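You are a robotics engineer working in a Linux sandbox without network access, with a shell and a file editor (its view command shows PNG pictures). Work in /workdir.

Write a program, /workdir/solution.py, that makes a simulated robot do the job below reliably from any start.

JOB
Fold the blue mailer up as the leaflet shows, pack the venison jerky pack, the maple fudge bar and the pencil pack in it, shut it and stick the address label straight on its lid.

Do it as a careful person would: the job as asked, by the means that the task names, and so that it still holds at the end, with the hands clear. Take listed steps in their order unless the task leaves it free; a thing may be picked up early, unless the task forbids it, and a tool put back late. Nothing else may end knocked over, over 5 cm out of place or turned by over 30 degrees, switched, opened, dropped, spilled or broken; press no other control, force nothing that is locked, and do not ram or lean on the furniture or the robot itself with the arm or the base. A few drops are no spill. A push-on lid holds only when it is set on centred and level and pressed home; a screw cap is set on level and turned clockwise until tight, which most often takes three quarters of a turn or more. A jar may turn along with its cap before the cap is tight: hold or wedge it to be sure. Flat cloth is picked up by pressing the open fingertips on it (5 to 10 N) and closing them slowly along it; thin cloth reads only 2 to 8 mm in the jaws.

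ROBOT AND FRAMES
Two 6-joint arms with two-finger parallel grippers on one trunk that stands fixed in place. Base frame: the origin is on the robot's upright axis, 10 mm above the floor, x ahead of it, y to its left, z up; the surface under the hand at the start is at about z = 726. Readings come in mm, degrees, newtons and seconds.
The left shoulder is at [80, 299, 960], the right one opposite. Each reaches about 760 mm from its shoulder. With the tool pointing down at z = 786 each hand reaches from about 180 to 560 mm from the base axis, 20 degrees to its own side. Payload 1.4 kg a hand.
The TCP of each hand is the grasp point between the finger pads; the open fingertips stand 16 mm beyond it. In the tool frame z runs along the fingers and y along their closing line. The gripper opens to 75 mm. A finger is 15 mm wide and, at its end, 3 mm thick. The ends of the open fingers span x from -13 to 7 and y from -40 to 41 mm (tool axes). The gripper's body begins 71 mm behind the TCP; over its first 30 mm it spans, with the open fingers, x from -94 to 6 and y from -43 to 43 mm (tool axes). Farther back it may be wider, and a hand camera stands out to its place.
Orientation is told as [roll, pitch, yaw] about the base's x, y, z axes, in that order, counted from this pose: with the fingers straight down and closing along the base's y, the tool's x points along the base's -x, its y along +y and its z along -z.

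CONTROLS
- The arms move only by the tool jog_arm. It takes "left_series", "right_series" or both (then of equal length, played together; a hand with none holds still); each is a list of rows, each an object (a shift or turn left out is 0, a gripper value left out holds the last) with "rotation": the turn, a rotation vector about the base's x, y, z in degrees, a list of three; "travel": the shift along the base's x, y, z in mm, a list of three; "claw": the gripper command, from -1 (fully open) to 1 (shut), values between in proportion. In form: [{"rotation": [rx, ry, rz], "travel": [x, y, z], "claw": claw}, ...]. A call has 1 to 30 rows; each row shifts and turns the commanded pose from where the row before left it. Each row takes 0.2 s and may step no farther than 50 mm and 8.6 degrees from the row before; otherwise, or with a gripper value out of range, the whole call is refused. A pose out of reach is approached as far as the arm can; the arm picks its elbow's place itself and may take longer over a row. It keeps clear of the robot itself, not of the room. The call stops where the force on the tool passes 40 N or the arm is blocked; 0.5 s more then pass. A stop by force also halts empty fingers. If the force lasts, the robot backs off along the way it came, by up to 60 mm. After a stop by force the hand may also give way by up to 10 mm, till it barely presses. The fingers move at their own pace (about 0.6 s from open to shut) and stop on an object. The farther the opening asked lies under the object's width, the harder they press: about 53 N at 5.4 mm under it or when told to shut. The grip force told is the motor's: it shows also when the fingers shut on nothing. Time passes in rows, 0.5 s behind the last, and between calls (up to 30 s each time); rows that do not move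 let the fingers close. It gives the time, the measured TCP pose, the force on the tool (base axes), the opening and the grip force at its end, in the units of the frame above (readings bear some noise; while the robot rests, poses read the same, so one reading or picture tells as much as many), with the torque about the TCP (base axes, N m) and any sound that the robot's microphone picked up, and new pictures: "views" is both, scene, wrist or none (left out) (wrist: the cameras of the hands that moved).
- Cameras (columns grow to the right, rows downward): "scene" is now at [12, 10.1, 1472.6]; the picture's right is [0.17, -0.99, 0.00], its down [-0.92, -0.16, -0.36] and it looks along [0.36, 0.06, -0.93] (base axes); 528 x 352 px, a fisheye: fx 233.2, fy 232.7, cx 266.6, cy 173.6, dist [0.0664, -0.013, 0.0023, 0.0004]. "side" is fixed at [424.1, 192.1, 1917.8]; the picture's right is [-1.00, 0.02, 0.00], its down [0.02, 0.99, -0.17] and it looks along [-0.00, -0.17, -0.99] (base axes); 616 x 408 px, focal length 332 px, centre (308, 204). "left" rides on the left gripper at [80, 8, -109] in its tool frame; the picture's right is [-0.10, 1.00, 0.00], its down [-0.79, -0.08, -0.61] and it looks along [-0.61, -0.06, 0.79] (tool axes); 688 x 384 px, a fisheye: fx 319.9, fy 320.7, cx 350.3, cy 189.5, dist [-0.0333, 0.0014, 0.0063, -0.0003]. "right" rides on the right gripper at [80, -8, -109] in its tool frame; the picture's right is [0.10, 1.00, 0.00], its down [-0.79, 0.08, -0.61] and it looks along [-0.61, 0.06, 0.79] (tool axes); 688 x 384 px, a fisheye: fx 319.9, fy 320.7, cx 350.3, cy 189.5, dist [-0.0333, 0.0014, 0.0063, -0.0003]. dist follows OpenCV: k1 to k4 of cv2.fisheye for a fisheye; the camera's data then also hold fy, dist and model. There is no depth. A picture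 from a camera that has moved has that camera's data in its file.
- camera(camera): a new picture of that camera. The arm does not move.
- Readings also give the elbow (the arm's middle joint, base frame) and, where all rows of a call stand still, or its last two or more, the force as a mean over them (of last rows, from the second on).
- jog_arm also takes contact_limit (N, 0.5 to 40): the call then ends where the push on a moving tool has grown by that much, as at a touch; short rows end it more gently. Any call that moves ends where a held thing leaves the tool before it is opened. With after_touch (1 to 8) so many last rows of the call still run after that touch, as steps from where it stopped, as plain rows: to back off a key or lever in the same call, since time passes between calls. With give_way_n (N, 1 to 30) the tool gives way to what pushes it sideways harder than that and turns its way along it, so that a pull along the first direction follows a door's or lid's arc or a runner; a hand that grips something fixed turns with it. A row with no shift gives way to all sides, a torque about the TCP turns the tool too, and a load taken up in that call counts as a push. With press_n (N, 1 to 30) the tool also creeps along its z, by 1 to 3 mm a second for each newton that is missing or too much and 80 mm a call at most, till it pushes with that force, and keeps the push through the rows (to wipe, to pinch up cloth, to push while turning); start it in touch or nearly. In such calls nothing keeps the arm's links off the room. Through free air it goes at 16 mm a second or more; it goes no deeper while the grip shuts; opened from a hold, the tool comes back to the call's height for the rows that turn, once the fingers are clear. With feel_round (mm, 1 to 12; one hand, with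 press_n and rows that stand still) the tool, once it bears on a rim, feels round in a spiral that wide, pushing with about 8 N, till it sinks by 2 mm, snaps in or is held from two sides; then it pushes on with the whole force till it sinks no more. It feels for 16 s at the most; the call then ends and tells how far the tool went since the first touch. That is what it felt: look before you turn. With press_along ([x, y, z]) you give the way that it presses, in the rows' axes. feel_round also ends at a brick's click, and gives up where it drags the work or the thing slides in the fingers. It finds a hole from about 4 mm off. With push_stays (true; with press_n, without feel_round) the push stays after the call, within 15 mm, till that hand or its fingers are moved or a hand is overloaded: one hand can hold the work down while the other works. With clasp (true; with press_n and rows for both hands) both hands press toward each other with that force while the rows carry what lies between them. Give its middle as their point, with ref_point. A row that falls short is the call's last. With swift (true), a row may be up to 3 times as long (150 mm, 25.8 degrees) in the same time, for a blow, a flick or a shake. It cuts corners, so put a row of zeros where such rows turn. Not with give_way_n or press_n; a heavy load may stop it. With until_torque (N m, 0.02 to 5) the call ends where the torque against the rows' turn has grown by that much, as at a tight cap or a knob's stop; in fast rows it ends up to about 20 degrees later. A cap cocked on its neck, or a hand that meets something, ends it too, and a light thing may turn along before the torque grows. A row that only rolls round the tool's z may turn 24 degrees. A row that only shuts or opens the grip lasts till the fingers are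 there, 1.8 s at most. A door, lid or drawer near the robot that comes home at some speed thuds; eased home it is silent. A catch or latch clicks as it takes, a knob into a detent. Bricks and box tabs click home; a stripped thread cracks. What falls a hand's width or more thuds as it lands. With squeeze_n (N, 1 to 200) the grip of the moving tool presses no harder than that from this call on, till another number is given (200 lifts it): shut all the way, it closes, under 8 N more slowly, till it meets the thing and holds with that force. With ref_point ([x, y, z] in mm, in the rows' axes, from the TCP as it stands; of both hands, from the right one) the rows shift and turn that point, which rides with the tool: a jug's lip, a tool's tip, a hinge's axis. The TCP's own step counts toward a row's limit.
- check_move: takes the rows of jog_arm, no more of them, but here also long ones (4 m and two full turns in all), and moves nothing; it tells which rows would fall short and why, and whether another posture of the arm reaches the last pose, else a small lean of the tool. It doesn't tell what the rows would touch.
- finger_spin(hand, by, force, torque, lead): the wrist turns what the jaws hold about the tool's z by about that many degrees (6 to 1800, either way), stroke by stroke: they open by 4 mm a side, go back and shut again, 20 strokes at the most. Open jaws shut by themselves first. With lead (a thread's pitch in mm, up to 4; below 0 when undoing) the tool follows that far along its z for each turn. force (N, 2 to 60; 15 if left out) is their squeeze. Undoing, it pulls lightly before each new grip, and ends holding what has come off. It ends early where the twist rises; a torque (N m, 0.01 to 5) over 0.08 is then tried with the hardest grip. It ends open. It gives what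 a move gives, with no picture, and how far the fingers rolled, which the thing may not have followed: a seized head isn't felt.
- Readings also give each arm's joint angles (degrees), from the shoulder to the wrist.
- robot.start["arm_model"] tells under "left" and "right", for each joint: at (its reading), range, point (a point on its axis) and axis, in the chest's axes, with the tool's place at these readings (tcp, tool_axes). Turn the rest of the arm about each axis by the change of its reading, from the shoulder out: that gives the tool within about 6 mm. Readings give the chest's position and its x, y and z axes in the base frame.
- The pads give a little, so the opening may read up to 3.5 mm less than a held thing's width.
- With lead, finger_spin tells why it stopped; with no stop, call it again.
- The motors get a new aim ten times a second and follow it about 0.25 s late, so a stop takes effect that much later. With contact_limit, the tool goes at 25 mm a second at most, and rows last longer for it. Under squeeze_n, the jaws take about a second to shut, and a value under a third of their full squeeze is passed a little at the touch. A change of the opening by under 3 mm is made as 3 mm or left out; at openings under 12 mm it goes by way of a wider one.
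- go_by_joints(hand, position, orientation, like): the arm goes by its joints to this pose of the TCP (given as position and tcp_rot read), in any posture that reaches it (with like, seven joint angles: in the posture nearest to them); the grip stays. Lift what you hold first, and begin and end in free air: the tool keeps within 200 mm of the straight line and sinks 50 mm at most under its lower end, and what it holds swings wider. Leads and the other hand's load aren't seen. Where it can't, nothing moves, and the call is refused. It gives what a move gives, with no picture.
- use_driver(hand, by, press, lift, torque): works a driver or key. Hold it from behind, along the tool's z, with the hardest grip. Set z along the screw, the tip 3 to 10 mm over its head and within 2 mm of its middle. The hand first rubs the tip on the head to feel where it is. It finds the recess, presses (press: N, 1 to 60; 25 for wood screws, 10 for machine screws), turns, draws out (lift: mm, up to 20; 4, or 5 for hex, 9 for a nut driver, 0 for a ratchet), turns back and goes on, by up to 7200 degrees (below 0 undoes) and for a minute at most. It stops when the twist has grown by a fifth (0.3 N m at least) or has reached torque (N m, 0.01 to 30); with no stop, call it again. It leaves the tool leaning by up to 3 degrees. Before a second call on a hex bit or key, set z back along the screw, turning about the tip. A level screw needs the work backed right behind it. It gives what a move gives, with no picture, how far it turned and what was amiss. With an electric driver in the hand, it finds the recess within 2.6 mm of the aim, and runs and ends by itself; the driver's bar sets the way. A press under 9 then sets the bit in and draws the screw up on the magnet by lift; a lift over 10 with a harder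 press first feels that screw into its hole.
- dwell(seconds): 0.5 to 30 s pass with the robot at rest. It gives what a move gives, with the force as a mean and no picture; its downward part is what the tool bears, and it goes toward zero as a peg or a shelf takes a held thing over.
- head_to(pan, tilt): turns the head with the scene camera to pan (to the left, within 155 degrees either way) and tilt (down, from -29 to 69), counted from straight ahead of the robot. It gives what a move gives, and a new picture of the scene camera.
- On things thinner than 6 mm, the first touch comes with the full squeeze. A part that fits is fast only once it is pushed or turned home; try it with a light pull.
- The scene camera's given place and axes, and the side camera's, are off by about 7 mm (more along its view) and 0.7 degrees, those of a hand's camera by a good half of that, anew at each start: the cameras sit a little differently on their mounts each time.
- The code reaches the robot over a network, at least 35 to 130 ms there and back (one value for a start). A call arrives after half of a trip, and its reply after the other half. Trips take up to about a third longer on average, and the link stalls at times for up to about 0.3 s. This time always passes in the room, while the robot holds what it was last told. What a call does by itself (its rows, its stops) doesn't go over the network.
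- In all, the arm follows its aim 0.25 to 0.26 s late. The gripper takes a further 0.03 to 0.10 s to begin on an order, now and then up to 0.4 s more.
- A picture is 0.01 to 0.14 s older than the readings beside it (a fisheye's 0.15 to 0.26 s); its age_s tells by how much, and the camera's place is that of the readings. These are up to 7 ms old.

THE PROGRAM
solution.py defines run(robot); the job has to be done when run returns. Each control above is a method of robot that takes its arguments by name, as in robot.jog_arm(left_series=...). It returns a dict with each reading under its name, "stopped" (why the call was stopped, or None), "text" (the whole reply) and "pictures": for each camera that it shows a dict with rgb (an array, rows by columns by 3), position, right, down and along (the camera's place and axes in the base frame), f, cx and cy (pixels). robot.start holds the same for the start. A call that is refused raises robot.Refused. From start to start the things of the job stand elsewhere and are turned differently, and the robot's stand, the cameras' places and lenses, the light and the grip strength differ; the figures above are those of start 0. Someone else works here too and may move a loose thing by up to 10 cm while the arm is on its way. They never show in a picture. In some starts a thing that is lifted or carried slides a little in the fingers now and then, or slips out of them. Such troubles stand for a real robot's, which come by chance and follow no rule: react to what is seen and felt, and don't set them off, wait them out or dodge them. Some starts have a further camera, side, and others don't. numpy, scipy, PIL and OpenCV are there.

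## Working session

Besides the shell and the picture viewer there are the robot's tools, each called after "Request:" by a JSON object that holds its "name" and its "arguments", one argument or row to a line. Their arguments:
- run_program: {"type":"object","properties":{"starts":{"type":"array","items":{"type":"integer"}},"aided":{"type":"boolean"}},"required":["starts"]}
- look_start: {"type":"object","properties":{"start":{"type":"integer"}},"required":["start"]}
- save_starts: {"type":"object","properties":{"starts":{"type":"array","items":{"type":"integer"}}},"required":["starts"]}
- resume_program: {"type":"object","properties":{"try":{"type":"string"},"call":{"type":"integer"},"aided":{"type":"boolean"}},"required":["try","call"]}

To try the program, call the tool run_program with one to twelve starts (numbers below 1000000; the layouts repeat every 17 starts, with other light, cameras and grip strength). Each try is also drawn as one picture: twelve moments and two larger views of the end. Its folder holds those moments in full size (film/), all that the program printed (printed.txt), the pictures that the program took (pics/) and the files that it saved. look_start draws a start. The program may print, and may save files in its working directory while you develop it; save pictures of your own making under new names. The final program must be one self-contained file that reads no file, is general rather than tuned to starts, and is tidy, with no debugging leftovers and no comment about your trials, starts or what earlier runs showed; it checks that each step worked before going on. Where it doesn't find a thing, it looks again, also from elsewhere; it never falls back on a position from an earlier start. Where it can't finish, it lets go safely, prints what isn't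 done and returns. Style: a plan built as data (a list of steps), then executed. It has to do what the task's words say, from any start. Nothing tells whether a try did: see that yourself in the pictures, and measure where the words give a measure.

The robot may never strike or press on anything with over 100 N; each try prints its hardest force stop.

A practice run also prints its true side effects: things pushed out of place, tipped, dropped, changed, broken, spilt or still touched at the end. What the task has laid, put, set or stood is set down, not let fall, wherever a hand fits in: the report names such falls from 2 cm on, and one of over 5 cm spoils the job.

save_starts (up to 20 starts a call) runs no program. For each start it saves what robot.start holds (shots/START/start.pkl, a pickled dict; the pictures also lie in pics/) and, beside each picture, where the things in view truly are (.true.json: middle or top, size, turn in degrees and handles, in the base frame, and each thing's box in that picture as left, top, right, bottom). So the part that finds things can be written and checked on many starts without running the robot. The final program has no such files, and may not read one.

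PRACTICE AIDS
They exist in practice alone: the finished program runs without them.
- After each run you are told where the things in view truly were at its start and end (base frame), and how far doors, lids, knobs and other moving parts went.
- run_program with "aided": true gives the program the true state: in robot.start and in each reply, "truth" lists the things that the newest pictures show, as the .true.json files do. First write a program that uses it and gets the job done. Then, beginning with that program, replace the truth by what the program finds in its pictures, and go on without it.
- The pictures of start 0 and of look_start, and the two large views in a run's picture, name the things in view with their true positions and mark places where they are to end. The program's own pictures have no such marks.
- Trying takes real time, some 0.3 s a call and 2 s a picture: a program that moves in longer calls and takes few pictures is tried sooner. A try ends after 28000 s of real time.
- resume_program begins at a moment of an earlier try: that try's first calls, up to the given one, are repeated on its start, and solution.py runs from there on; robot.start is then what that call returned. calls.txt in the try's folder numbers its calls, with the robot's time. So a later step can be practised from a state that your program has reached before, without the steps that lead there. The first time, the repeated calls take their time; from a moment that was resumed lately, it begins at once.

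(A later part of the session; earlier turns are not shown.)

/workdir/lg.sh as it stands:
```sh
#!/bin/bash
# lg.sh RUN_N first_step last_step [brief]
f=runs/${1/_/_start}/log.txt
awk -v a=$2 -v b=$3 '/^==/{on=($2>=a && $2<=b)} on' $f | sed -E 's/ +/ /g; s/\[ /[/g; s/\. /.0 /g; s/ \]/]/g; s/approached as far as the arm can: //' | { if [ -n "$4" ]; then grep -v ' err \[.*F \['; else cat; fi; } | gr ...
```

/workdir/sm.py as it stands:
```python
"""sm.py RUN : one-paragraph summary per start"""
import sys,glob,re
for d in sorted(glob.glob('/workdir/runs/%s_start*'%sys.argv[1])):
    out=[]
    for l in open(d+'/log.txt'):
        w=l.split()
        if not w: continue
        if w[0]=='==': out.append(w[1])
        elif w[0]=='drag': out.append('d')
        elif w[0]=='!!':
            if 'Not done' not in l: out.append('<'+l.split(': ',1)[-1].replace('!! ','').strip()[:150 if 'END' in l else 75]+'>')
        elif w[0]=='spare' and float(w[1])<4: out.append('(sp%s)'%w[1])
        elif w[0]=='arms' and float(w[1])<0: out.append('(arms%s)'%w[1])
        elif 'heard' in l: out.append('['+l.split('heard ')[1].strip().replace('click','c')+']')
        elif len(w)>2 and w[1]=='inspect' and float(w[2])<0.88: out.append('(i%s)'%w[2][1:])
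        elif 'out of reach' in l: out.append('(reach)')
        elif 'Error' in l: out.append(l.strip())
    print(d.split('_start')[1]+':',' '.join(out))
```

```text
truly, parts that move: blue mailer front wall turns from 90 (shut) to 0 (open) degrees: 0 at the start, 0 to 147 on the way, 89.3 at the end; blue mailer right front ear turns from 90 (shut) to 0 (open) degrees: -0 at the start, -27.9 to 143.2 on the way, 89.5 at the end; blue mailer right outer wall turns from 90 (shut) to 0 (open) degrees: -0 at the start, -0 to 90.3 on the way, 89.6 at the end; blue mailer right wall top turns from 90 (shut) to 0 (open) degrees: 0 at the start, 0 to 99.1 on the way, 90.3 at the end; blue mailer back wall turns from 90 (shut) to 0 (open) degrees: -0 at the start, -0.1 to 92.3 on the way, 91 at the end; blue mailer right back ear turns from 90 (shut) to 0 (open) degrees: 0 at the start, 0 to 144.6 on the way, 89.5 at the end; blue mailer right inner wall turns from 90 (shut) to 0 (open) degrees: 0 at the start, 0 to 104.9 on the way, 89.1 at the end; blue mailer left front ear turns from 90 (shut) to 0 (open) degrees: -0 at the start, -27.9 to 143.3 on the way, 89.5 at the end

start 1004: the program ran to its end; ended at 1009 s after 502 calls; force stops 0; side effects: none; picture: runs/084_start1004/film.png
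truly, at the start (base frame, mm): blue mailer middle [377.0, -14.0, 743.0], turned -138.0 degrees; venison jerky pack middle [362.0, 382.0, 753.0], turned -142.0 degrees; blue mailer inside top [380.0, -17.0, 744.0], turned -138.0 degrees; maple fudge bar middle [410.0, 317.0, 753.0], turned -144.0 degrees; pencil pack middle [457.0, 253.0, 753.0], turned -146.0 degrees; address label middle [345.0, -442.0, 817.0], turned -89.0 degrees; blue mailer right outer wall middle [277.0, -105.0, 743.0], turned to -0.0 degrees (shut 90.0, open 0.0); blue mailer right back ear middle [351.0, -166.0, 743.0], turned to 0.0 degrees (shut 90.0, open 0.0); blue mailer right wall top middle [248.0, -132.0, 743.0], turned to 0.0 degrees (shut 90.0, open 0.0); blue mailer right inner wall middle [219.0, -158.0, 743.0], turned to 0.0 degrees (shut 90.0, open 0.0); blue mailer right front ear middle [224.0, -26.0, 743.0], turned to -0.0 degrees (shut 90.0, open 0.0); blue mailer back wall middle [441.0, -85.0, 743.0], turned to -0.0 degrees (shut 90.0, open 0.0); treat tray middle [410.0, 317.0, 746.0], turned -144.0 degrees; blue mailer right lid wing middle [420.0, -231.0, 743.0], turned to 0.0 degrees (shut 90.0, open 0.0); blue mailer front wall middle [313.0, 56.0, 743.0], turned to 0.0 degrees (shut 90.0, open 0.0); blue mailer left front ear middle [404.0, 137.0, 743.0], turned to -0.0 degrees (shut 90.0, open 0.0)
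truly, at the end (base frame, mm): blue mailer middle [424.0, -18.0, 743.0], turned -90.0 degrees; venison jerky pack middle [431.0, -19.0, 752.0], turned 90.0 degrees; blue mailer inside top [428.0, -18.0, 744.0], turned -90.0 degrees; maple fudge bar middle [429.0, -19.0, 768.0], turned 90.0 degrees; pencil pack middle [429.0, -19.0, 784.0], turned 90.0 degrees; address label middle [423.0, -42.0, 815.0], turned -91.0 degrees; label feeder middle [386.0, -442.0, 779.0], turned -89.0 degrees; treat tray middle [410.0, 317.0, 746.0], turned -144.0 degrees; blue mailer right wall top middle [424.0, -113.0, 816.0], turned to 91.0 degrees (shut 90.0, open 0.0); blue mailer left wall top middle [423.0, 77.0, 817.0], turned to 79.6 degrees (shut 90.0, open 0.0); blue mailer right outer wall middle [424.0, -116.0, 780.0], turned to 89.6 degrees (shut 90.0, open 0.0); blue mailer left outer wall middle [423.0, 81.0, 780.0], turned to 89.7 degrees (shut 90.0, open 0.0); blue mailer right front ear middle [391.0, -113.0, 778.0], turned to 89.5 degrees (shut 90.0, open 0.0); blue mailer left front ear middle [390.0, 77.0, 778.0], turned to 89.5 degrees (shut 90.0, open 0.0); blue mailer right inner wall middle [424.0, -109.0, 780.0], turned to 88.5 degrees (shut 90.0, open 0.0); blue mailer left inner wall middle [423.0, 74.0, 781.0], turned to 99.7 degrees (shut 90.0, open 0.0)
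truly, parts that move: blue mailer right outer wall turns from 90 (shut) to 0 (open) degrees: -0 at the start, -0 to 90.3 on the way, 89.6 at the end; blue mailer right back ear turns from 90 (shut) to 0 (open) degrees: 0 at the start, 0 to 146.6 on the way, 89.5 at the end; blue mailer right wall top turns from 90 (shut) to 0 (open) degrees: 0 at the start, -0.1 to 99.2 on the way, 91 at the end; blue mailer right inner wall turns from 90 (shut) to 0 (open) degrees: 0 at the start, 0 to 106.6 on the way, 88.5 at the end; blue mailer right front ear turns from 90 (shut) to 0 (open) degrees: -0 at the start, -21.3 to 143.5 on the way, 89.5 at the end; blue mailer back wall turns from 90 (shut) to 0 (open) degrees: -0 at the start, -0 to 92.3 on the way, 91 at the end; blue mailer right lid wing turns from 90 (shut) to 0 (open) degrees: 0 at the start, -0.7 to 92 on the way, 89.2 at the end; blue mailer front wall turns from 90 (shut) to 0 (open) degrees: 0 at the start, 0 to 144.4 on the way, 89.3 at the end

start 1019: the program ran to its end; ended at 1081 s after 548 calls; force stops 1, the hardest at 40 N; side effects: none; picture: runs/084_start1019/film.png
truly, at the start (base frame, mm): blue mailer middle [315.0, -69.0, 727.0], turned -73.0 degrees; venison jerky pack middle [536.0, 314.0, 738.0], turned 75.0 degrees; blue mailer inside top [319.0, -68.0, 729.0], turned -73.0 degrees; maple fudge bar middle [460.0, 337.0, 738.0], turned 73.0 degrees; pencil pack middle [383.0, 360.0, 738.0], turned 71.0 degrees; address label middle [352.0, -402.0, 801.0], turned -104.0 degrees; blue mailer back wall middle [406.0, -41.0, 727.0], turned to -0.0 degrees (shut 90.0, open 0.0); blue mailer front wall middle [224.0, -98.0, 727.0], turned to 0.0 degrees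 (shut 90.0, open 0.0); blue mailer left inner wall middle [251.0, 135.0, 727.0], turned to 0.0 degrees (shut 90.0, open 0.0); blue mailer left back ear middle [369.0, 75.0, 727.0], turned to 0.0 degrees (shut 90.0, open 0.0); blue mailer right outer wall middle [355.0, -198.0, 727.0], turned to -0.0 degrees (shut 90.0, open 0.0); blue mailer left wall top middle [263.0, 98.0, 727.0], turned to 0.0 degrees (shut 90.0, open 0.0); blue mailer right back ear middle [441.0, -157.0, 727.0], turned to 0.0 degrees (shut 90.0, open 0.0); blue mailer left lid wing middle [462.0, 96.0, 727.0], turned to 0.0 degrees (shut 90.0, open 0.0); blue mailer left outer wall middle [275.0, 60.0, 727.0], turned to -0.0 degrees (shut 90.0, open 0.0); blue mailer right front ear middle [261.0, -213.0, 727.0], turned to -0.0 degrees (shut 90.0, open 0.0)
truly, at the end (base frame, mm): blue mailer middle [425.0, 14.0, 727.0], turned -86.0 degrees; venison jerky pack middle [434.0, 15.0, 737.0], turned -85.0 degrees; blue mailer inside top [429.0, 14.0, 729.0], turned -86.0 degrees; maple fudge bar middle [433.0, 13.0, 753.0], turned -86.0 degrees; pencil pack middle [432.0, 17.0, 769.0], turned -86.0 degrees; address label middle [424.0, -8.0, 800.0], turned -87.0 degrees; label feeder middle [390.0, -412.0, 763.0], turned -103.0 degrees; treat tray middle [460.0, 337.0, 730.0], turned 73.0 degrees; blue mailer left wall top middle [418.0, 109.0, 800.0], turned to 91.1 degrees (shut 90.0, open 0.0); blue mailer right wall top middle [433.0, -81.0, 800.0], turned to 90.5 degrees (shut 90.0, open 0.0); blue mailer right front ear middle [400.0, -83.0, 763.0], turned to 89.5 degrees (shut 90.0, open 0.0); blue mailer left outer wall middle [418.0, 112.0, 764.0], turned to 89.6 degrees (shut 90.0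, open 0.0); blue mailer right outer wall middle [433.0, -84.0, 764.0], turned to 89.6 degrees (shut 90.0, open 0.0); blue mailer left front ear middle [385.0, 106.0, 763.0], turned to 89.5 degrees (shut 90.0, open 0.0); blue mailer left lid wing middle [420.0, 101.0, 771.0], turned to 89.2 degrees (shut 90.0, open 0.0); blue mailer left inner wall middle [418.0, 105.0, 764.0], turned to 88.3 degrees (shut 90.0, open 0.0)
truly, parts that move: blue mailer back wall turns from 90 (shut) to 0 (open) degrees: -0 at the start, -0.4 to 91.6 on the way, 90.9 at the end; blue mailer front wall turns from 90 (shut) to 0 (open) degrees: 0 at the start, 0 to 145.9 on the way, 89.4 at the end; blue mailer left inner wall turns from 90 (shut) to 0 (open) degrees: 0 at the start, 0 to 110.4 on the way, 88.3 at the end; blue mailer left back ear turns from 90 (shut) to 0 (open) degrees: 0 at the start, 0 to 146.4 on the way, 89.5 at the end; blue mailer right outer wall turns from 90 (shut) to 0 (open) degrees: -0 at the start, -0 to 90.3 on the way, 89.6 at the end; blue mailer left wall top turns from 90 (shut) to 0 (open) degrees: 0 at the start, 0 to 93.7 on the way, 91.1 at the end; blue mailer right back ear turns from 90 (shut) to 0 (open) degrees: 0 at the start, 0 to 146 on the way, 89.5 at the end; blue mailer left lid wing turns from 90 (shut) to 0 (open) degrees: 0 at the start, -2.7 to 92.6 on the way, 89.2 at the end

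start 1011: the program ran to its end; ended at 997 s after 509 calls; force stops 0; side effects: none; picture: runs/084_start1011/film.png
truly, at the start (base frame, mm): blue mailer middle [438.0, -55.0, 736.0], turned -113.0 degrees; venison jerky pack middle [423.0, 403.0, 746.0], turned 164.0 degrees; blue mailer inside top [442.0, -56.0, 737.0], turned -113.0 degrees; maple fudge bar middle [398.0, 326.0, 746.0], turned 162.0 degrees; pencil pack middle [374.0, 250.0, 746.0], turned 160.0 degrees; address label middle [448.0, -411.0, 809.0], turned -120.0 degrees; label feeder middle [484.0, -431.0, 772.0], turned -120.0 degrees; blue mailer left front ear middle [399.0, 94.0, 736.0], turned to -0.0 degrees (shut 90.0, open 0.0); blue mailer right inner wall middle [354.0, -252.0, 736.0], turned to 0.0 degrees (shut 90.0, open 0.0); blue mailer front wall middle [351.0, -17.0, 736.0], turned to 0.0 degrees (shut 90.0, open 0.0); treat tray middle [398.0, 326.0, 739.0], turned 162.0 degrees; blue mailer left outer wall middle [491.0, 69.0, 736.0], turned to -0.0 degrees (shut 90.0, open 0.0); blue mailer left wall top middle [507.0, 106.0, 736.0], turned to 0.0 degrees (shut 90.0, open 0.0); blue mailer right wall top middle [369.0, -215.0, 736.0], turned to 0.0 degrees (shut 90.0, open 0.0); blue mailer left inner wall middle [522.0, 142.0, 736.0], turned to 0.0 degrees (shut 90.0, open 0.0); blue mailer right back ear middle [477.0, -203.0, 736.0], turned to 0.0 degrees (shut 90.0, open 0.0)
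truly, at the end (base frame, mm): blue mailer middle [415.0, 20.0, 736.0], turned -85.0 degrees; venison jerky pack middle [424.0, 21.0, 745.0], turned 93.0 degrees; blue mailer inside top [419.0, 20.0, 737.0], turned -85.0 degrees; maple fudge bar middle [424.0, 17.0, 761.0], turned 93.0 degrees; pencil pack middle [422.0, 19.0, 777.0], turned 93.0 degrees; address label middle [412.0, -1.0, 808.0], turned -86.0 degrees; treat tray middle [397.0, 327.0, 739.0], turned 162.0 degrees; label feeder middle [484.0, -431.0, 772.0], turned -120.0 degrees; blue mailer left wall top middle [407.0, 115.0, 809.0], turned to 90.4 degrees (shut 90.0, open 0.0); blue mailer right wall top middle [423.0, -75.0, 809.0], turned to 90.9 degrees (shut 90.0, open 0.0); blue mailer left outer wall middle [407.0, 118.0, 772.0], turned to 89.6 degrees (shut 90.0, open 0.0); blue mailer left front ear middle [374.0, 112.0, 771.0], turned to 89.5 degrees (shut 90.0, open 0.0); blue mailer left lid wing middle [409.0, 107.0, 779.0], turned to 89.2 degrees (shut 90.0, open 0.0); blue mailer left inner wall middle [407.0, 111.0, 773.0], turned to 89.1 degrees (shut 90.0, open 0.0); blue mailer left back ear middle [439.0, 118.0, 770.0], turned to 89.5 degrees (shut 90.0, open 0.0); blue mailer right front ear middle [390.0, -77.0, 771.0], turned to 89.5 degrees (shut 90.0, open 0.0)
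truly, parts that move: blue mailer left front ear turns from 90 (shut) to 0 (open) degrees: -0 at the start, -27.9 to 143.2 on the way, 89.5 at the end; blue mailer right inner wall turns from 90 (shut) to 0 (open) degrees: 0 at the start, 0 to 105.7 on the way, 88.5 at the end; blue mailer front wall turns from 90 (shut) to 0 (open) degrees: 0 at the start, 0 to 147.3 on the way, 89.3 at the end; blue mailer left outer wall turns from 90 (shut) to 0 (open) degrees: -0 at the start, -0 to 90.3 on the way, 89.6 at the end; blue mailer left wall top turns from 90 (shut) to 0 (open) degrees: 0 at the start, 0 to 91.3 on the way, 90.4 at the end; blue mailer right wall top turns from 90 (shut) to 0 (open) degrees: 0 at the start, 0 to 99 on the way, 90.9 at the end; blue mailer left inner wall turns from 90 (shut) to 0 (open) degrees: 0 at the start, 0 to 109.6 on the way, 89.1 at the end; blue mailer right back ear turns from 90 (shut) to 0 (open) degrees: 0 at the start, 0 to 146.2 on the way, 89.5 at the end

start 1009: the program ran to its end; ended at 212 s after 114 calls; force stops 0; side effects: none; picture: runs/084_start1009/film.png
truly, at the start (base frame, mm): blue mailer middle [240.0, -170.0, 729.0], turned -107.0 degrees; venison jerky pack middle [407.0, 231.0, 740.0], turned -39.0 degrees; blue mailer inside top [244.0, -171.0, 731.0], turned -107.0 degrees; maple fudge bar middle [460.0, 291.0, 740.0], turned -41.0 degrees; pencil pack middle [513.0, 351.0, 740.0], turned -43.0 degrees; address label middle [293.0, -535.0, 803.0], turned -71.0 degrees; blue mailer back wall middle [331.0, -198.0, 729.0], turned to -0.0 degrees (shut 90.0, open 0.0); blue mailer left back ear middle [366.0, -82.0, 729.0], turned to 0.0 degrees (shut 90.0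, open 0.0); blue mailer left outer wall middle [281.0, -41.0, 729.0], turned to -0.0 degrees (shut 90.0, open 0.0); blue mailer left wall top middle [293.0, -3.0, 729.0], turned to 0.0 degrees (shut 90.0, open 0.0); blue mailer lid middle [421.0, -227.0, 729.0], turned to -0.0 degrees (shut 90.0, open 0.0); blue mailer left lid wing middle [455.0, -118.0, 729.0], turned to 0.0 degrees (shut 90.0, open 0.0); blue mailer front wall middle [149.0, -141.0, 729.0], turned to -0.0 degrees (shut 90.0, open 0.0); blue mailer left front ear middle [187.0, -26.0, 729.0], turned to -0.0 degrees (shut 90.0, open 0.0); blue mailer left inner wall middle [304.0, 35.0, 729.0], turned to 0.0 degrees (shut 90.0, open 0.0); blue mailer right back ear middle [293.0, -314.0, 729.0], turned to 0.0 degrees (shut 90.0, open 0.0)
truly, at the end (base frame, mm): blue mailer middle [240.0, -170.0, 729.0], turned -107.0 degrees; venison jerky pack middle [407.0, 231.0, 740.0], turned -39.0 degrees; blue mailer inside top [244.0, -171.0, 731.0], turned -107.0 degrees; maple fudge bar middle [460.0, 291.0, 740.0], turned -41.0 degrees; pencil pack middle [513.0, 351.0, 740.0], turned -43.0 degrees; address label middle [293.0, -535.0, 803.0], turned -71.0 degrees; blue mailer left outer wall middle [281.0, -41.0, 729.0], turned to -0.0 degrees (shut 90.0, open 0.0); blue mailer left wall top middle [293.0, -3.0, 729.0], turned to 0.0 degrees (shut 90.0, open 0.0); blue mailer right outer wall middle [199.0, -298.0, 729.0], turned to -0.0 degrees (shut 90.0, open 0.0); blue mailer left inner wall middle [304.0, 35.0, 729.0], turned to 0.0 degrees (shut 90.0, open 0.0); blue mailer right wall top middle [187.0, -336.0, 729.0], turned to 0.0 degrees (shut 90.0, open 0.0); blue mailer right back ear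 middle [293.0, -314.0, 729.0], turned to 0.0 degrees (shut 90.0, open 0.0); blue mailer left front ear middle [187.0, -26.0, 729.0], turned to -0.0 degrees (shut 90.0, open 0.0); blue mailer left back ear middle [366.0, -82.0, 729.0], turned to 0.0 degrees (shut 90.0, open 0.0); blue mailer right inner wall middle [176.0, -374.0, 729.0], turned to 0.0 degrees (shut 90.0, open 0.0); blue mailer right front ear middle [114.0, -257.0, 729.0], turned to -0.0 degrees (shut 90.0, open 0.0)
truly, parts that move: blue mailer back wall turns from 90 (shut) to 0 (open) degrees: -0 at the start, -0 to -0 on the way, -0 at the end; blue mailer left back ear turns from 90 (shut) to 0 (open) degrees: 0 at the start, 0 to 0 on the way, 0 at the end; blue mailer left outer wall turns from 90 (shut) to 0 (open) degrees: -0 at the start, -0 to -0 on the way, -0 at the end; blue mailer left wall top turns from 90 (shut) to 0 (open) degrees: 0 at the start, 0 to 0 on the way, 0 at the end; blue mailer lid turns from 90 (shut) to 0 (open) degrees: -0 at the start, -0 to -0 on the way, -0 at the end; blue mailer left lid wing turns from 90 (shut) to 0 (open) degrees: 0 at the start, 0 to 0 on the way, 0 at the end; blue mailer front wall turns from 90 (shut) to 0 (open) degrees: -0 at the start, -0 to -0 on the way, -0 at the end; blue mailer left front ear turns from 90 (shut) to 0 (open) degrees: -0 at the start, -0 to -0 on the way, -0 at the end

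start 1010: the program ran to its end; ended at 952 s after 466 calls; force stops 0; side effects: none; picture: runs/084_start1010/film.png
truly, at the start (base frame, mm): blue mailer middle [384.0, -113.0, 728.0], turned -109.0 degrees; venison jerky pack middle [284.0, 289.0, 739.0], turned -82.0 degrees; blue mailer inside top [388.0, -114.0, 730.0], turned -109.0 degrees; maple fudge bar middle [363.0, 296.0, 739.0], turned -84.0 degrees; pencil pack middle [443.0, 304.0, 739.0], turned -86.0 degrees; address label middle [378.0, -419.0, 802.0], turned -78.0 degrees; blue mailer right outer wall middle [340.0, -241.0, 728.0], turned to -0.0 degrees (shut 90.0, open 0.0); blue mailer front wall middle [294.0, -82.0, 728.0], turned to 0.0 degrees (shut 90.0, open 0.0); blue mailer back wall middle [474.0, -144.0, 728.0], turned to -0.0 degrees (shut 90.0, open 0.0); blue mailer right front ear middle [256.0, -198.0, 728.0], turned to -0.0 degrees (shut 90.0, open 0.0); blue mailer right back ear middle [434.0, -258.0, 728.0], turned to 0.0 degrees (shut 90.0, open 0.0); blue mailer right wall top middle [327.0, -279.0, 728.0], turned to 0.0 degrees (shut 90.0, open 0.0); blue mailer right inner wall middle [315.0, -316.0, 728.0], turned to 0.0 degrees (shut 90.0, open 0.0); blue mailer left outer wall middle [427.0, 15.0, 728.0], turned to -0.0 degrees (shut 90.0, open 0.0); blue mailer left front ear middle [334.0, 32.0, 728.0], turned to -0.0 degrees (shut 90.0, open 0.0); blue mailer left back ear middle [512.0, -29.0, 728.0], turned to 0.0 degrees (shut 90.0, open 0.0)
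truly, at the end (base frame, mm): blue mailer middle [415.0, -14.0, 728.0], turned -89.0 degrees; venison jerky pack middle [424.0, -10.0, 738.0], turned 90.0 degrees; blue mailer inside top [419.0, -14.0, 730.0], turned -89.0 degrees; maple fudge bar middle [425.0, -12.0, 754.0], turned 90.0 degrees; pencil pack middle [424.0, -13.0, 770.0], turned 90.0 degrees; address label middle [407.0, -38.0, 801.0], turned -91.0 degrees; label feeder middle [418.0, -411.0, 764.0], turned -78.0 degrees; treat tray middle [363.0, 296.0, 731.0], turned -84.0 degrees; blue mailer left wall top middle [413.0, 81.0, 802.0], turned to 88.6 degrees (shut 90.0, open 0.0); blue mailer right wall top middle [416.0, -109.0, 801.0], turned to 91.3 degrees (shut 90.0, open 0.0); blue mailer left outer wall middle [413.0, 84.0, 765.0], turned to 89.6 degrees (shut 90.0, open 0.0); blue mailer left front ear middle [380.0, 81.0, 764.0], turned to 89.5 degrees (shut 90.0, open 0.0); blue mailer right outer wall middle [416.0, -113.0, 765.0], turned to 89.6 degrees (shut 90.0, open 0.0); blue mailer left lid wing middle [415.0, 73.0, 772.0], turned to 89.0 degrees (shut 90.0, open 0.0); blue mailer left inner wall middle [413.0, 77.0, 766.0], turned to 91.0 degrees (shut 90.0, open 0.0); blue mailer right front ear middle [383.0, -110.0, 764.0], turned to 89.5 degrees (shut 90.0, open 0.0)
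truly, parts that move: blue mailer right outer wall turns from 90 (shut) to 0 (open) degrees: -0 at the start, -0 to 90.3 on the way, 89.6 at the end; blue mailer front wall turns from 90 (shut) to 0 (open) degrees: 0 at the start, 0 to 145.5 on the way, 89.3 at the end; blue mailer back wall turns from 90 (shut) to 0 (open) degrees: -0 at the start, -0 to 91.4 on the way, 91 at the end; blue mailer right front ear turns from 90 (shut) to 0 (open) degrees: -0 at the start, -24.5 to 143.7 on the way, 89.5 at the end; blue mailer right back ear turns from 90 (shut) to 0 (open) degrees: 0 at the start, 0 to 147.1 on the way, 89.5 at the end; blue mailer right wall top turns from 90 (shut) to 0 (open) degrees: 0 at the start, 0 to 99.1 on the way, 91.3 at the end; blue mailer right inner wall turns from 90 (shut) to 0 (open) degrees: 0 at the start, 0 to 105.2 on the way, 88.2 at the end; blue mailer left outer wall turns from 90 (shut) to 0 (open) degrees: -0 at the start, -0 to 90.3 on the way, 89.6 at the end

start 1007: the program ran to its end; ended at 988 s after 500 calls; force stops 0; side effects: none; picture: runs/084_start1007/film.png
truly, at the start (base frame, mm): blue mailer middle [418.0, 33.0, 733.0], turned -85.0 degrees; venison jerky pack middle [652.0, 446.0, 744.0], turned 113.0 degrees; blue mailer inside top [422.0, 34.0, 735.0], turned -85.0 degrees; maple fudge bar middle [577.0, 417.0, 744.0], turned 111.0 degrees; pencil pack middle [502.0, 389.0, 744.0], turned 109.0 degrees; address label middle [393.0, -334.0, 807.0], turned -126.0 degrees; label feeder middle [425.0, -358.0, 769.0], turned -126.0 degrees; blue mailer right inner wall middle [435.0, -180.0, 733.0], turned to 0.0 degrees (shut 90.0, open 0.0); blue mailer right wall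 top middle [432.0, -141.0, 733.0], turned to 0.0 degrees (shut 90.0, open 0.0); blue mailer right front ear middle [334.0, -95.0, 733.0], turned to -0.0 degrees (shut 90.0, open 0.0); blue mailer right outer wall middle [429.0, -101.0, 733.0], turned to -0.0 degrees (shut 90.0, open 0.0); blue mailer left inner wall middle [400.0, 247.0, 733.0], turned to 0.0 degrees (shut 90.0, open 0.0); blue mailer left wall top middle [403.0, 208.0, 733.0], turned to 0.0 degrees (shut 90.0, open 0.0)
truly, at the end (base frame, mm): blue mailer middle [418.0, 19.0, 733.0], turned -84.0 degrees; venison jerky pack middle [424.0, 20.0, 759.0], turned 95.0 degrees; blue mailer inside top [422.0, 20.0, 735.0], turned -84.0 degrees; maple fudge bar middle [427.0, 19.0, 743.0], turned 95.0 degrees; pencil pack middle [424.0, 20.0, 775.0], turned -85.0 degrees; address label middle [417.0, -3.0, 806.0], turned -85.0 degrees; label feeder middle [425.0, -358.0, 769.0], turned -126.0 degrees; blue mailer left wall top middle [409.0, 114.0, 806.0], turned to 89.5 degrees (shut 90.0, open 0.0); blue mailer right wall top middle [428.0, -75.0, 806.0], turned to 91.1 degrees (shut 90.0, open 0.0); blue mailer left outer wall middle [409.0, 117.0, 770.0], turned to 89.6 degrees (shut 90.0, open 0.0); blue mailer right front ear middle [395.0, -79.0, 769.0], turned to 89.5 degrees (shut 90.0, open 0.0); treat tray middle [576.0, 417.0, 736.0], turned 111.0 degrees; blue mailer right outer wall middle [428.0, -79.0, 770.0], turned to 89.6 degrees (shut 90.0, open 0.0); blue mailer left lid wing middle [412.0, 106.0, 777.0], turned to 89.2 degrees (shut 90.0, open 0.0); blue mailer left front ear middle [377.0, 111.0, 769.0], turned to 89.5 degrees (shut 90.0, open 0.0); blue mailer left inner wall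 middle [410.0, 110.0, 770.0], turned to 89.9 degrees (shut 90.0, open 0.0)
truly, parts that move: blue mailer right inner wall turns from 90 (shut) to 0 (open) degrees: 0 at the start, 0 to 106.1 on the way, 88.3 at the end; blue mailer right wall top turns from 90 (shut) to 0 (open) degrees: 0 at the start, 0 to 98.9 on the way, 91.1 at the end; blue mailer right front ear turns from 90 (shut) to 0 (open) degrees: -0 at the start, -27.9 to 144 on the way, 89.5 at the end; blue mailer right outer wall turns from 90 (shut) to 0 (open) degrees: -0 at the start, -0 to 90.3 on the way, 89.6 at the end; blue mailer left inner wall turns from 90 (shut) to 0 (open) degrees: 0 at the start, 0 to 109.9 on the way, 89.9 at the end; blue mailer left wall top turns from 90 (shut) to 0 (open) degrees: 0 at the start, 0 to 92.6 on the way, 89.5 at the end; blue mailer left front ear turns from 90 (shut) to 0 (open) degrees: -0 at the start, -27.9 to 143.9 on the way, 89.5 at the end; blue mailer left outer wall turns from 90 (shut) to 0 (open) degrees: -0 at the start, -0 to 90.3 on the way, 89.6 at the end

start 1012: the program ran to its end; ended at 941 s after 466 calls; force stops 0; side effects: none; picture: runs/084_start1012/film.png
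truly, at the start (base frame, mm): blue mailer middle [424.0, -51.0, 745.0], turned -81.0 degrees; venison jerky pack middle [502.0, 322.0, 756.0], turned -91.0 degrees; blue mailer inside top [428.0, -50.0, 747.0], turned -81.0 degrees; maple fudge bar middle [582.0, 319.0, 756.0], turned -93.0 degrees; pencil pack middle [662.0, 315.0, 756.0], turned -95.0 degrees; address label middle [437.0, -421.0, 819.0], turned -116.0 degrees; blue mailer front wall middle [330.0, -66.0, 745.0], turned to 0.0 degrees (shut 90.0, open 0.0); blue mailer right front ear middle [351.0, -186.0, 745.0], turned to -0.0 degrees (shut 90.0, open 0.0); blue mailer right outer wall middle [446.0, -184.0, 745.0], turned to -0.0 degrees (shut 90.0, open 0.0); blue mailer left front ear middle [312.0, 54.0, 745.0], turned to -0.0 degrees (shut 90.0, open 0.0); blue mailer right wall top middle [452.0, -224.0, 745.0], turned to 0.0 degrees (shut 90.0, open 0.0); blue mailer left outer wall middle [402.0, 82.0, 745.0], turned to -0.0 degrees (shut 90.0, open 0.0); blue mailer right inner wall middle [459.0, -262.0, 745.0], turned to 0.0 degrees (shut 90.0, open 0.0); blue mailer back wall middle [519.0, -36.0, 745.0], turned to -0.0 degrees (shut 90.0, open 0.0); blue mailer right back ear middle [537.0, -156.0, 745.0], turned to 0.0 degrees (shut 90.0, open 0.0); blue mailer left wall top middle [396.0, 121.0, 745.0], turned to 0.0 degrees (shut 90.0, open 0.0)
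truly, at the end (base frame, mm): blue mailer middle [425.0, -16.0, 745.0], turned -90.0 degrees; venison jerky pack middle [434.0, -15.0, 755.0], turned 89.0 degrees; blue mailer inside top [429.0, -16.0, 747.0], turned -90.0 degrees; maple fudge bar middle [432.0, -14.0, 771.0], turned -91.0 degrees; pencil pack middle [435.0, -15.0, 787.0], turned 89.0 degrees; address label middle [424.0, -37.0, 818.0], turned -91.0 degrees; label feeder middle [473.0, -438.0, 781.0], turned -116.0 degrees; blue mailer right wall top middle [425.0, -111.0, 818.0], turned to 90.5 degrees (shut 90.0, open 0.0); blue mailer left wall top middle [425.0, 79.0, 818.0], turned to 91.3 degrees (shut 90.0, open 0.0); treat tray middle [582.0, 319.0, 748.0], turned -93.0 degrees; blue mailer right outer wall middle [425.0, -114.0, 782.0], turned to 89.6 degrees (shut 90.0, open 0.0); blue mailer left outer wall middle [425.0, 83.0, 782.0], turned to 89.6 degrees (shut 90.0, open 0.0); blue mailer left front ear middle [393.0, 79.0, 781.0], turned to 89.5 degrees (shut 90.0, open 0.0); blue mailer right lid wing middle [427.0, -103.0, 789.0], turned to 89.2 degrees (shut 90.0, open 0.0); blue mailer right inner wall middle [425.0, -107.0, 782.0], turned to 88.9 degrees (shut 90.0, open 0.0); blue mailer left lid wing middle [427.0, 72.0, 789.0], turned to 89.2 degrees (shut 90.0, open 0.0)
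truly, parts that move: blue mailer front wall turns from 90 (shut) to 0 (open) degrees: 0 at the start, 0 to 147.2 on the way, 89.3 at the end; blue mailer right front ear turns from 90 (shut) to 0 (open) degrees: -0 at the start, -27.9 to 143.5 on the way, 89.5 at the end; blue mailer right outer wall turns from 90 (shut) to 0 (open) degrees: -0 at the start, -0 to 90.3 on the way, 89.6 at the end; blue mailer left front ear turns from 90 (shut) to 0 (open) degrees: -0 at the start, -27.9 to 143.5 on the way, 89.5 at the end; blue mailer right wall top turns from 90 (shut) to 0 (open) degrees: 0 at the start, 0 to 99.1 on the way, 90.5 at the end; blue mailer left outer wall turns from 90 (shut) to 0 (open) degrees: -0 at the start, -0 to 90.3 on the way, 89.6 at the end; blue mailer right inner wall turns from 90 (shut) to 0 (open) degrees: 0 at the start, 0 to 103.7 on the way, 88.9 at the end; blue mailer back wall turns from 90 (shut) to 0 (open) degrees: -0 at the start, -0 to 91.4 on the way, 91 at the end

start 1018: the program ran to its end; ended at 890 s after 454 calls; force stops 0; side effects: none; picture: runs/084_start1018/film.png
truly, at the start (base frame, mm): blue mailer middle [423.0, -9.0, 743.0], turned -82.0 degrees; venison jerky pack middle [531.0, 293.0, 753.0], turned -62.0 degrees; blue mailer inside top [427.0, -9.0, 744.0], turned -82.0 degrees; maple fudge bar middle [603.0, 328.0, 753.0], turned -64.0 degrees; pencil pack middle [675.0, 363.0, 753.0], turned -66.0 degrees; address label middle [422.0, -466.0, 816.0], turned -98.0 degrees; label feeder middle [462.0, -472.0, 779.0], turned -98.0 degrees; blue mailer right inner wall middle [453.0, -222.0, 743.0], turned to 0.0 degrees (shut 90.0, open 0.0); blue mailer right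 front ear middle [347.0, -143.0, 743.0], turned to -0.0 degrees (shut 90.0, open 0.0); blue mailer right wall top middle [447.0, -183.0, 743.0], turned to 0.0 degrees (shut 90.0, open 0.0); blue mailer left inner wall middle [393.0, 203.0, 743.0], turned to 0.0 degrees (shut 90.0, open 0.0); blue mailer right outer wall middle [442.0, -143.0, 743.0], turned to -0.0 degrees (shut 90.0, open 0.0); blue mailer left wall top middle [399.0, 164.0, 743.0], turned to 0.0 degrees (shut 90.0, open 0.0); blue mailer left front ear middle [313.0, 98.0, 743.0], turned to -0.0 degrees (shut 90.0, open 0.0); blue mailer left outer wall middle [404.0, 124.0, 743.0], turned to -0.0 degrees (shut 90.0, open 0.0); treat tray middle [603.0, 328.0, 746.0], turned -64.0 degrees
truly, at the end (base frame, mm): blue mailer middle [419.0, -11.0, 743.0], turned -85.0 degrees; venison jerky pack middle [426.0, -8.0, 752.0], turned -85.0 degrees; blue mailer inside top [423.0, -10.0, 744.0], turned -85.0 degrees; maple fudge bar middle [426.0, -11.0, 768.0], turned -87.0 degrees; pencil pack middle [425.0, -6.0, 784.0], turned -85.0 degrees; address label middle [416.0, -36.0, 815.0], turned -85.0 degrees; label feeder middle [462.0, -472.0, 779.0], turned -98.0 degrees; blue mailer left wall top middle [410.0, 84.0, 816.0], turned to 89.1 degrees (shut 90.0, open 0.0); blue mailer right wall top middle [428.0, -106.0, 815.0], turned to 92.6 degrees (shut 90.0, open 0.0); blue mailer right front ear middle [395.0, -109.0, 778.0], turned to 89.5 degrees (shut 90.0, open 0.0); blue mailer left outer wall middle [410.0, 87.0, 779.0], turned to 89.6 degrees (shut 90.0, open 0.0); blue mailer right outer wall middle [429.0, -109.0, 779.0], turned to 89.6 degrees (shut 90.0, open 0.0); blue mailer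 left front ear middle [377.0, 81.0, 778.0], turned to 89.5 degrees (shut 90.0, open 0.0); blue mailer left lid wing middle [412.0, 76.0, 786.0], turned to 89.2 degrees (shut 90.0, open 0.0); blue mailer left inner wall middle [411.0, 80.0, 780.0], turned to 90.4 degrees (shut 90.0, open 0.0); blue mailer left back ear middle [442.0, 87.0, 777.0], turned to 89.5 degrees (shut 90.0, open 0.0)
truly, parts that move: blue mailer right inner wall turns from 90 (shut) to 0 (open) degrees: 0 at the start, 0 to 105.3 on the way, 86.8 at the end; blue mailer right front ear turns from 90 (shut) to 0 (open) degrees: -0 at the start, -27.9 to 144.2 on the way, 89.5 at the end; blue mailer right wall top turns from 90 (shut) to 0 (open) degrees: 0 at the start, 0 to 99.1 on the way, 92.6 at the end; blue mailer left inner wall turns from 90 (shut) to 0 (open) degrees: 0 at the start, 0 to 106.1 on the way, 90.4 at the end; blue mailer right outer wall turns from 90 (shut) to 0 (open) degrees: -0 at the start, -0 to 90.3 on the way, 89.6 at the end; blue mailer left wall top turns from 90 (shut) to 0 (open) degrees: 0 at the start, 0 to 90 on the way, 89.1 at the end; blue mailer left front ear turns from 90 (shut) to 0 (open) degrees: -0 at the start, -27.9 to 143.5 on the way, 89.5 at the end; blue mailer left outer wall turns from 90 (shut) to 0 (open) degrees: -0 at the start, -0 to 90.3 on the way, 89.6 at the end

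start 1013: the program ran to its end; ended at 940 s after 468 calls; force stops 0; side effects: none; picture: runs/084_start1013/film.png
truly, at the start (base frame, mm): blue mailer middle [439.0, -34.0, 731.0], turned -80.0 degrees; venison jerky pack middle [525.0, 415.0, 741.0], turned 120.0 degrees; blue mailer inside top [443.0, -33.0, 732.0], turned -80.0 degrees; maple fudge bar middle [454.0, 378.0, 741.0], turned 118.0 degrees; pencil pack middle [383.0, 341.0, 741.0], turned 116.0 degrees; address label middle [376.0, -412.0, 804.0], turned -98.0 degrees; label feeder middle [416.0, -418.0, 767.0], turned -98.0 degrees; blue mailer left inner wall middle [404.0, 177.0, 731.0], turned to 0.0 degrees (shut 90.0, open 0.0); blue mailer left wall top middle [410.0, 139.0, 731.0], turned to 0.0 degrees (shut 90.0, open 0.0); blue mailer left front ear middle [326.0, 70.0, 731.0], turned to -0.0 degrees (shut 90.0, open 0.0); blue mailer left outer wall middle [417.0, 99.0, 731.0], turned to -0.0 degrees (shut 90.0, open 0.0); treat tray middle [454.0, 378.0, 734.0], turned 118.0 degrees; blue mailer right inner wall middle [475.0, -245.0, 731.0], turned to 0.0 degrees (shut 90.0, open 0.0); blue mailer right front ear middle [367.0, -169.0, 731.0], turned to -0.0 degrees (shut 90.0, open 0.0); blue mailer left back ear middle [512.0, 102.0, 731.0], turned to 0.0 degrees (shut 90.0, open 0.0); blue mailer right wall top middle [469.0, -206.0, 731.0], turned to 0.0 degrees (shut 90.0, open 0.0)
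truly, at the end (base frame, mm): blue mailer middle [419.0, -12.0, 731.0], turned -90.0 degrees; venison jerky pack middle [426.0, -11.0, 740.0], turned 90.0 degrees; blue mailer inside top [423.0, -12.0, 732.0], turned -90.0 degrees; maple fudge bar middle [427.0, -7.0, 756.0], turned -90.0 degrees; pencil pack middle [425.0, -7.0, 772.0], turned -90.0 degrees; address label middle [413.0, -37.0, 803.0], turned -91.0 degrees; label feeder middle [416.0, -418.0, 767.0], turned -98.0 degrees; treat tray middle [454.0, 378.0, 734.0], turned 118.0 degrees; blue mailer left wall top middle [419.0, 84.0, 804.0], turned to 90.1 degrees (shut 90.0, open 0.0); blue mailer right wall top middle [420.0, -107.0, 804.0], turned to 91.6 degrees (shut 90.0, open 0.0); blue mailer left outer wall middle [419.0, 87.0, 767.0], turned to 89.6 degrees (shut 90.0, open 0.0); blue mailer left front ear middle [386.0, 83.0, 766.0], turned to 89.5 degrees (shut 90.0, open 0.0); blue mailer right outer wall middle [420.0, -110.0, 767.0], turned to 89.6 degrees (shut 90.0, open 0.0); blue mailer left lid wing middle [420.0, 76.0, 774.0], turned to 89.2 degrees (shut 90.0, open 0.0); blue mailer left inner wall middle [419.0, 80.0, 768.0], turned to 89.3 degrees (shut 90.0, open 0.0); blue mailer right front ear middle [387.0, -107.0, 766.0], turned to 89.5 degrees (shut 90.0, open 0.0)
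truly, parts that move: blue mailer left inner wall turns from 90 (shut) to 0 (open) degrees: 0 at the start, 0 to 110.4 on the way, 89.3 at the end; blue mailer left wall top turns from 90 (shut) to 0 (open) degrees: 0 at the start, 0 to 92.7 on the way, 90.1 at the end; blue mailer left front ear turns from 90 (shut) to 0 (open) degrees: -0 at the start, -34.5 to 143.5 on the way, 89.5 at the end; blue mailer left outer wall turns from 90 (shut) to 0 (open) degrees: -0 at the start, -0 to 90.3 on the way, 89.6 at the end; blue mailer right inner wall turns from 90 (shut) to 0 (open) degrees: 0 at the start, 0 to 105.8 on the way, 87.8 at the end; blue mailer right front ear turns from 90 (shut) to 0 (open) degrees: -0 at the start, -34.5 to 143.6 on the way, 89.5 at the end; blue mailer left back ear turns from 90 (shut) to 0 (open) degrees: 0 at the start, 0 to 146.3 on the way, 89.5 at the end; blue mailer right wall top turns from 90 (shut) to 0 (open) degrees: 0 at the start, 0 to 99.2 on the way, 91.6 at the end
```

```bash
cd /workdir; python3 sm.py 084 | sed -E 's/ven\[.*add/add/' | cut -c1-420; ./lg.sh 084_1009 0 1 b | head -40
```

```text
1004: 0 1 2 3 d d d 4 5 6 7 8 9 d (reach) [c, c] <settle left 280 [-0.4  1.3 -1.2]> 11 d [c, c] 13 14 15 16 d 17 18 19 21 <END t1009 clicks 2 add[24, -1, 72] y-1 t2 lwt=80 liw=100>
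1005: 0 1 d 2 3 4 d 5 6 7 d 8 9 d [c, c] 11 d [c, c] 13 14 <the maple fudge bar is not where it was> 14 15 16 d 17 18 19 21 <END t1008 clicks 2 add[25, -4, 72] y-1 t2>
1007: 0 1 2 3 4 5 6 7 8 9 [c, c] 11 d [c, c] 13 13 13 15 16 d 17 18 19 21 21 <the address label is nowhere to be seen> <END t988 clicks 2 add[21, -3, 73] y-1 t2>
1009: 0 1 d <a move would leave the arm's reach> 1 d <a move would leave the arm's reach> 1 d <a move would leave the arm's reach> 1 d <a move would leave the arm's reach> <halt>
1010: 0 1 2 3 d 4 5 6 7 8 9 d [c, c] 11 d [c, c] 13 14 15 16 d 17 18 19 21 <END t952 clicks 2 add[23, -8, 73] y-2 t2>
1011: 0 1 d 2 3 d 4 5 d 6 7 7 8 9 d [c, c] 11 d [c, c] 13 14 15 16 d 17 18 19 21 <END t997 clicks 2 add[20, -4, 72] y-1 t2>
1012: 0 1 d 2 3 4 5 6 7 8 9 [c, c] 11 [c, c] 13 14 15 15 16 d 17 18 19 21 <END t941 clicks 2 add[21, -1, 73] y-1 t2>
1013: 0 1 d 2 3 4 5 6 7 8 9 d [c, c] 11 d [c, c] 13 14 15 16 d 17 18 19 21 <END t940 clicks 2 add[25, -6, 72] y-1 t2>
1015: 0 1 d d 2 d 3 d 4 d 5 6 7 8 9 d [c, c] 11 d [c, c] 13 14 15 16 d 17 18 19 21 <END t1095 clicks 2 add[26, -3, 73] y-1 t2>
1016: 0 1 d 2 3 4 5 5 6 7 d 8 9 [c, c] (reach) <settle left 273 [-1.2  0.1 -0.7]> 11 d [c, c] 13 14 15 16 d 17 18 19 21 <END t1035 clicks 2 add[27, 0, 73] y-1 t2 liw=86>
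1018: 0 1 2 3 4 d 5 6 7 8 9 [c, c] (reach) <settle left 245 [-0.9 -0.3 -0.9]> 11 [c, c] 13 14 15 15 16 17 18 19 21 <END t890 clicks 2 add[24, -5, 72] y0 t2>
1019: 0 1 d 1 1 <stopped in row 4 (right hand): the force on the tool passed its limit at 40> 1 1 (reach) <settle right 137 [-2.3  3.3  1. ]> 1 2 3 4 d d 5 6 7 8 9 [c, c] 11 [c, c] 13 14 15 16 d 17 18 19 21 <END t1081 clicks 2 add[21, -2, 73] y-1 t2>
== 0 find the blank and learn the arms' errors call 0 t0
 58 spot venis s [-1.3 0.7 -0.2]
 58 spot maple s [-1.7 1.0 -0.8]
 58 spot penci s [-1.9 0.1 -1.7]
 58 spot addre s [-1.2 0.1 0.7]
 64 inspect 0.95 [237.5 -168.5 724.7 -107.6] err [-2.5 1.5 -3.3 -0.6] fit 0.88
== 1 lift the front wall's edge call 64 t96
 drag to [358.5 -61.8 724.7] -133 bow [40 0 0]
 68 peek [236.7 -168.8 724.7 -107.7] err [-3.3 1.2 -3.3 -0.7] fit 0.74
!! lift the front wall's edge: a move would leave the arm's reach
 79 inspect 0.95 [237.0 -168.1 724.7 -107.6] err [-3.0 1.9 -3.3 -0.6] fit 0.89
== 1 lift the front wall's edge call 79 t127
 drag to [359.0 -62.4 724.7] -134 bow [40 0 0]
 83 peek [236.7 -169.0 724.7 -107.7] err [-3.3 1.0 -3.3 -0.7] fit 0.75
!! lift the front wall's edge: a move would leave the arm's reach
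 94 inspect 0.95 [237.0 -167.9 724.7 -107.7] err [-3.0 2.1 -3.3 -0.7] fit 0.89
== 1 lift the front wall's edge call 94 t160
 drag to [357.9 -60.9 724.7] -133 bow [40 0 0]
 98 peek [236.8 -169.0 724.7 -107.7] err [-3.2 1.0 -3.3 -0.7] fit 0.76
!! lift the front wall's edge: a move would leave the arm's reach
 109 inspect 0.95 [236.9 -168.0 724.7 -107.6] err [-3.1 2.0 -3.3 -0.6] fit 0.88
== 1 lift the front wall's edge call 109 t192
 drag to [358.4 -63.4 724.7] -133 bow [40 0 0]
 113 peek [236.5 -169.0 724.7 -107.7] err [-3.5 1.0 -3.3 -0.7] fit 0.75
!! lift the front wall's edge: a move would leave the arm's reach
!! halt
```

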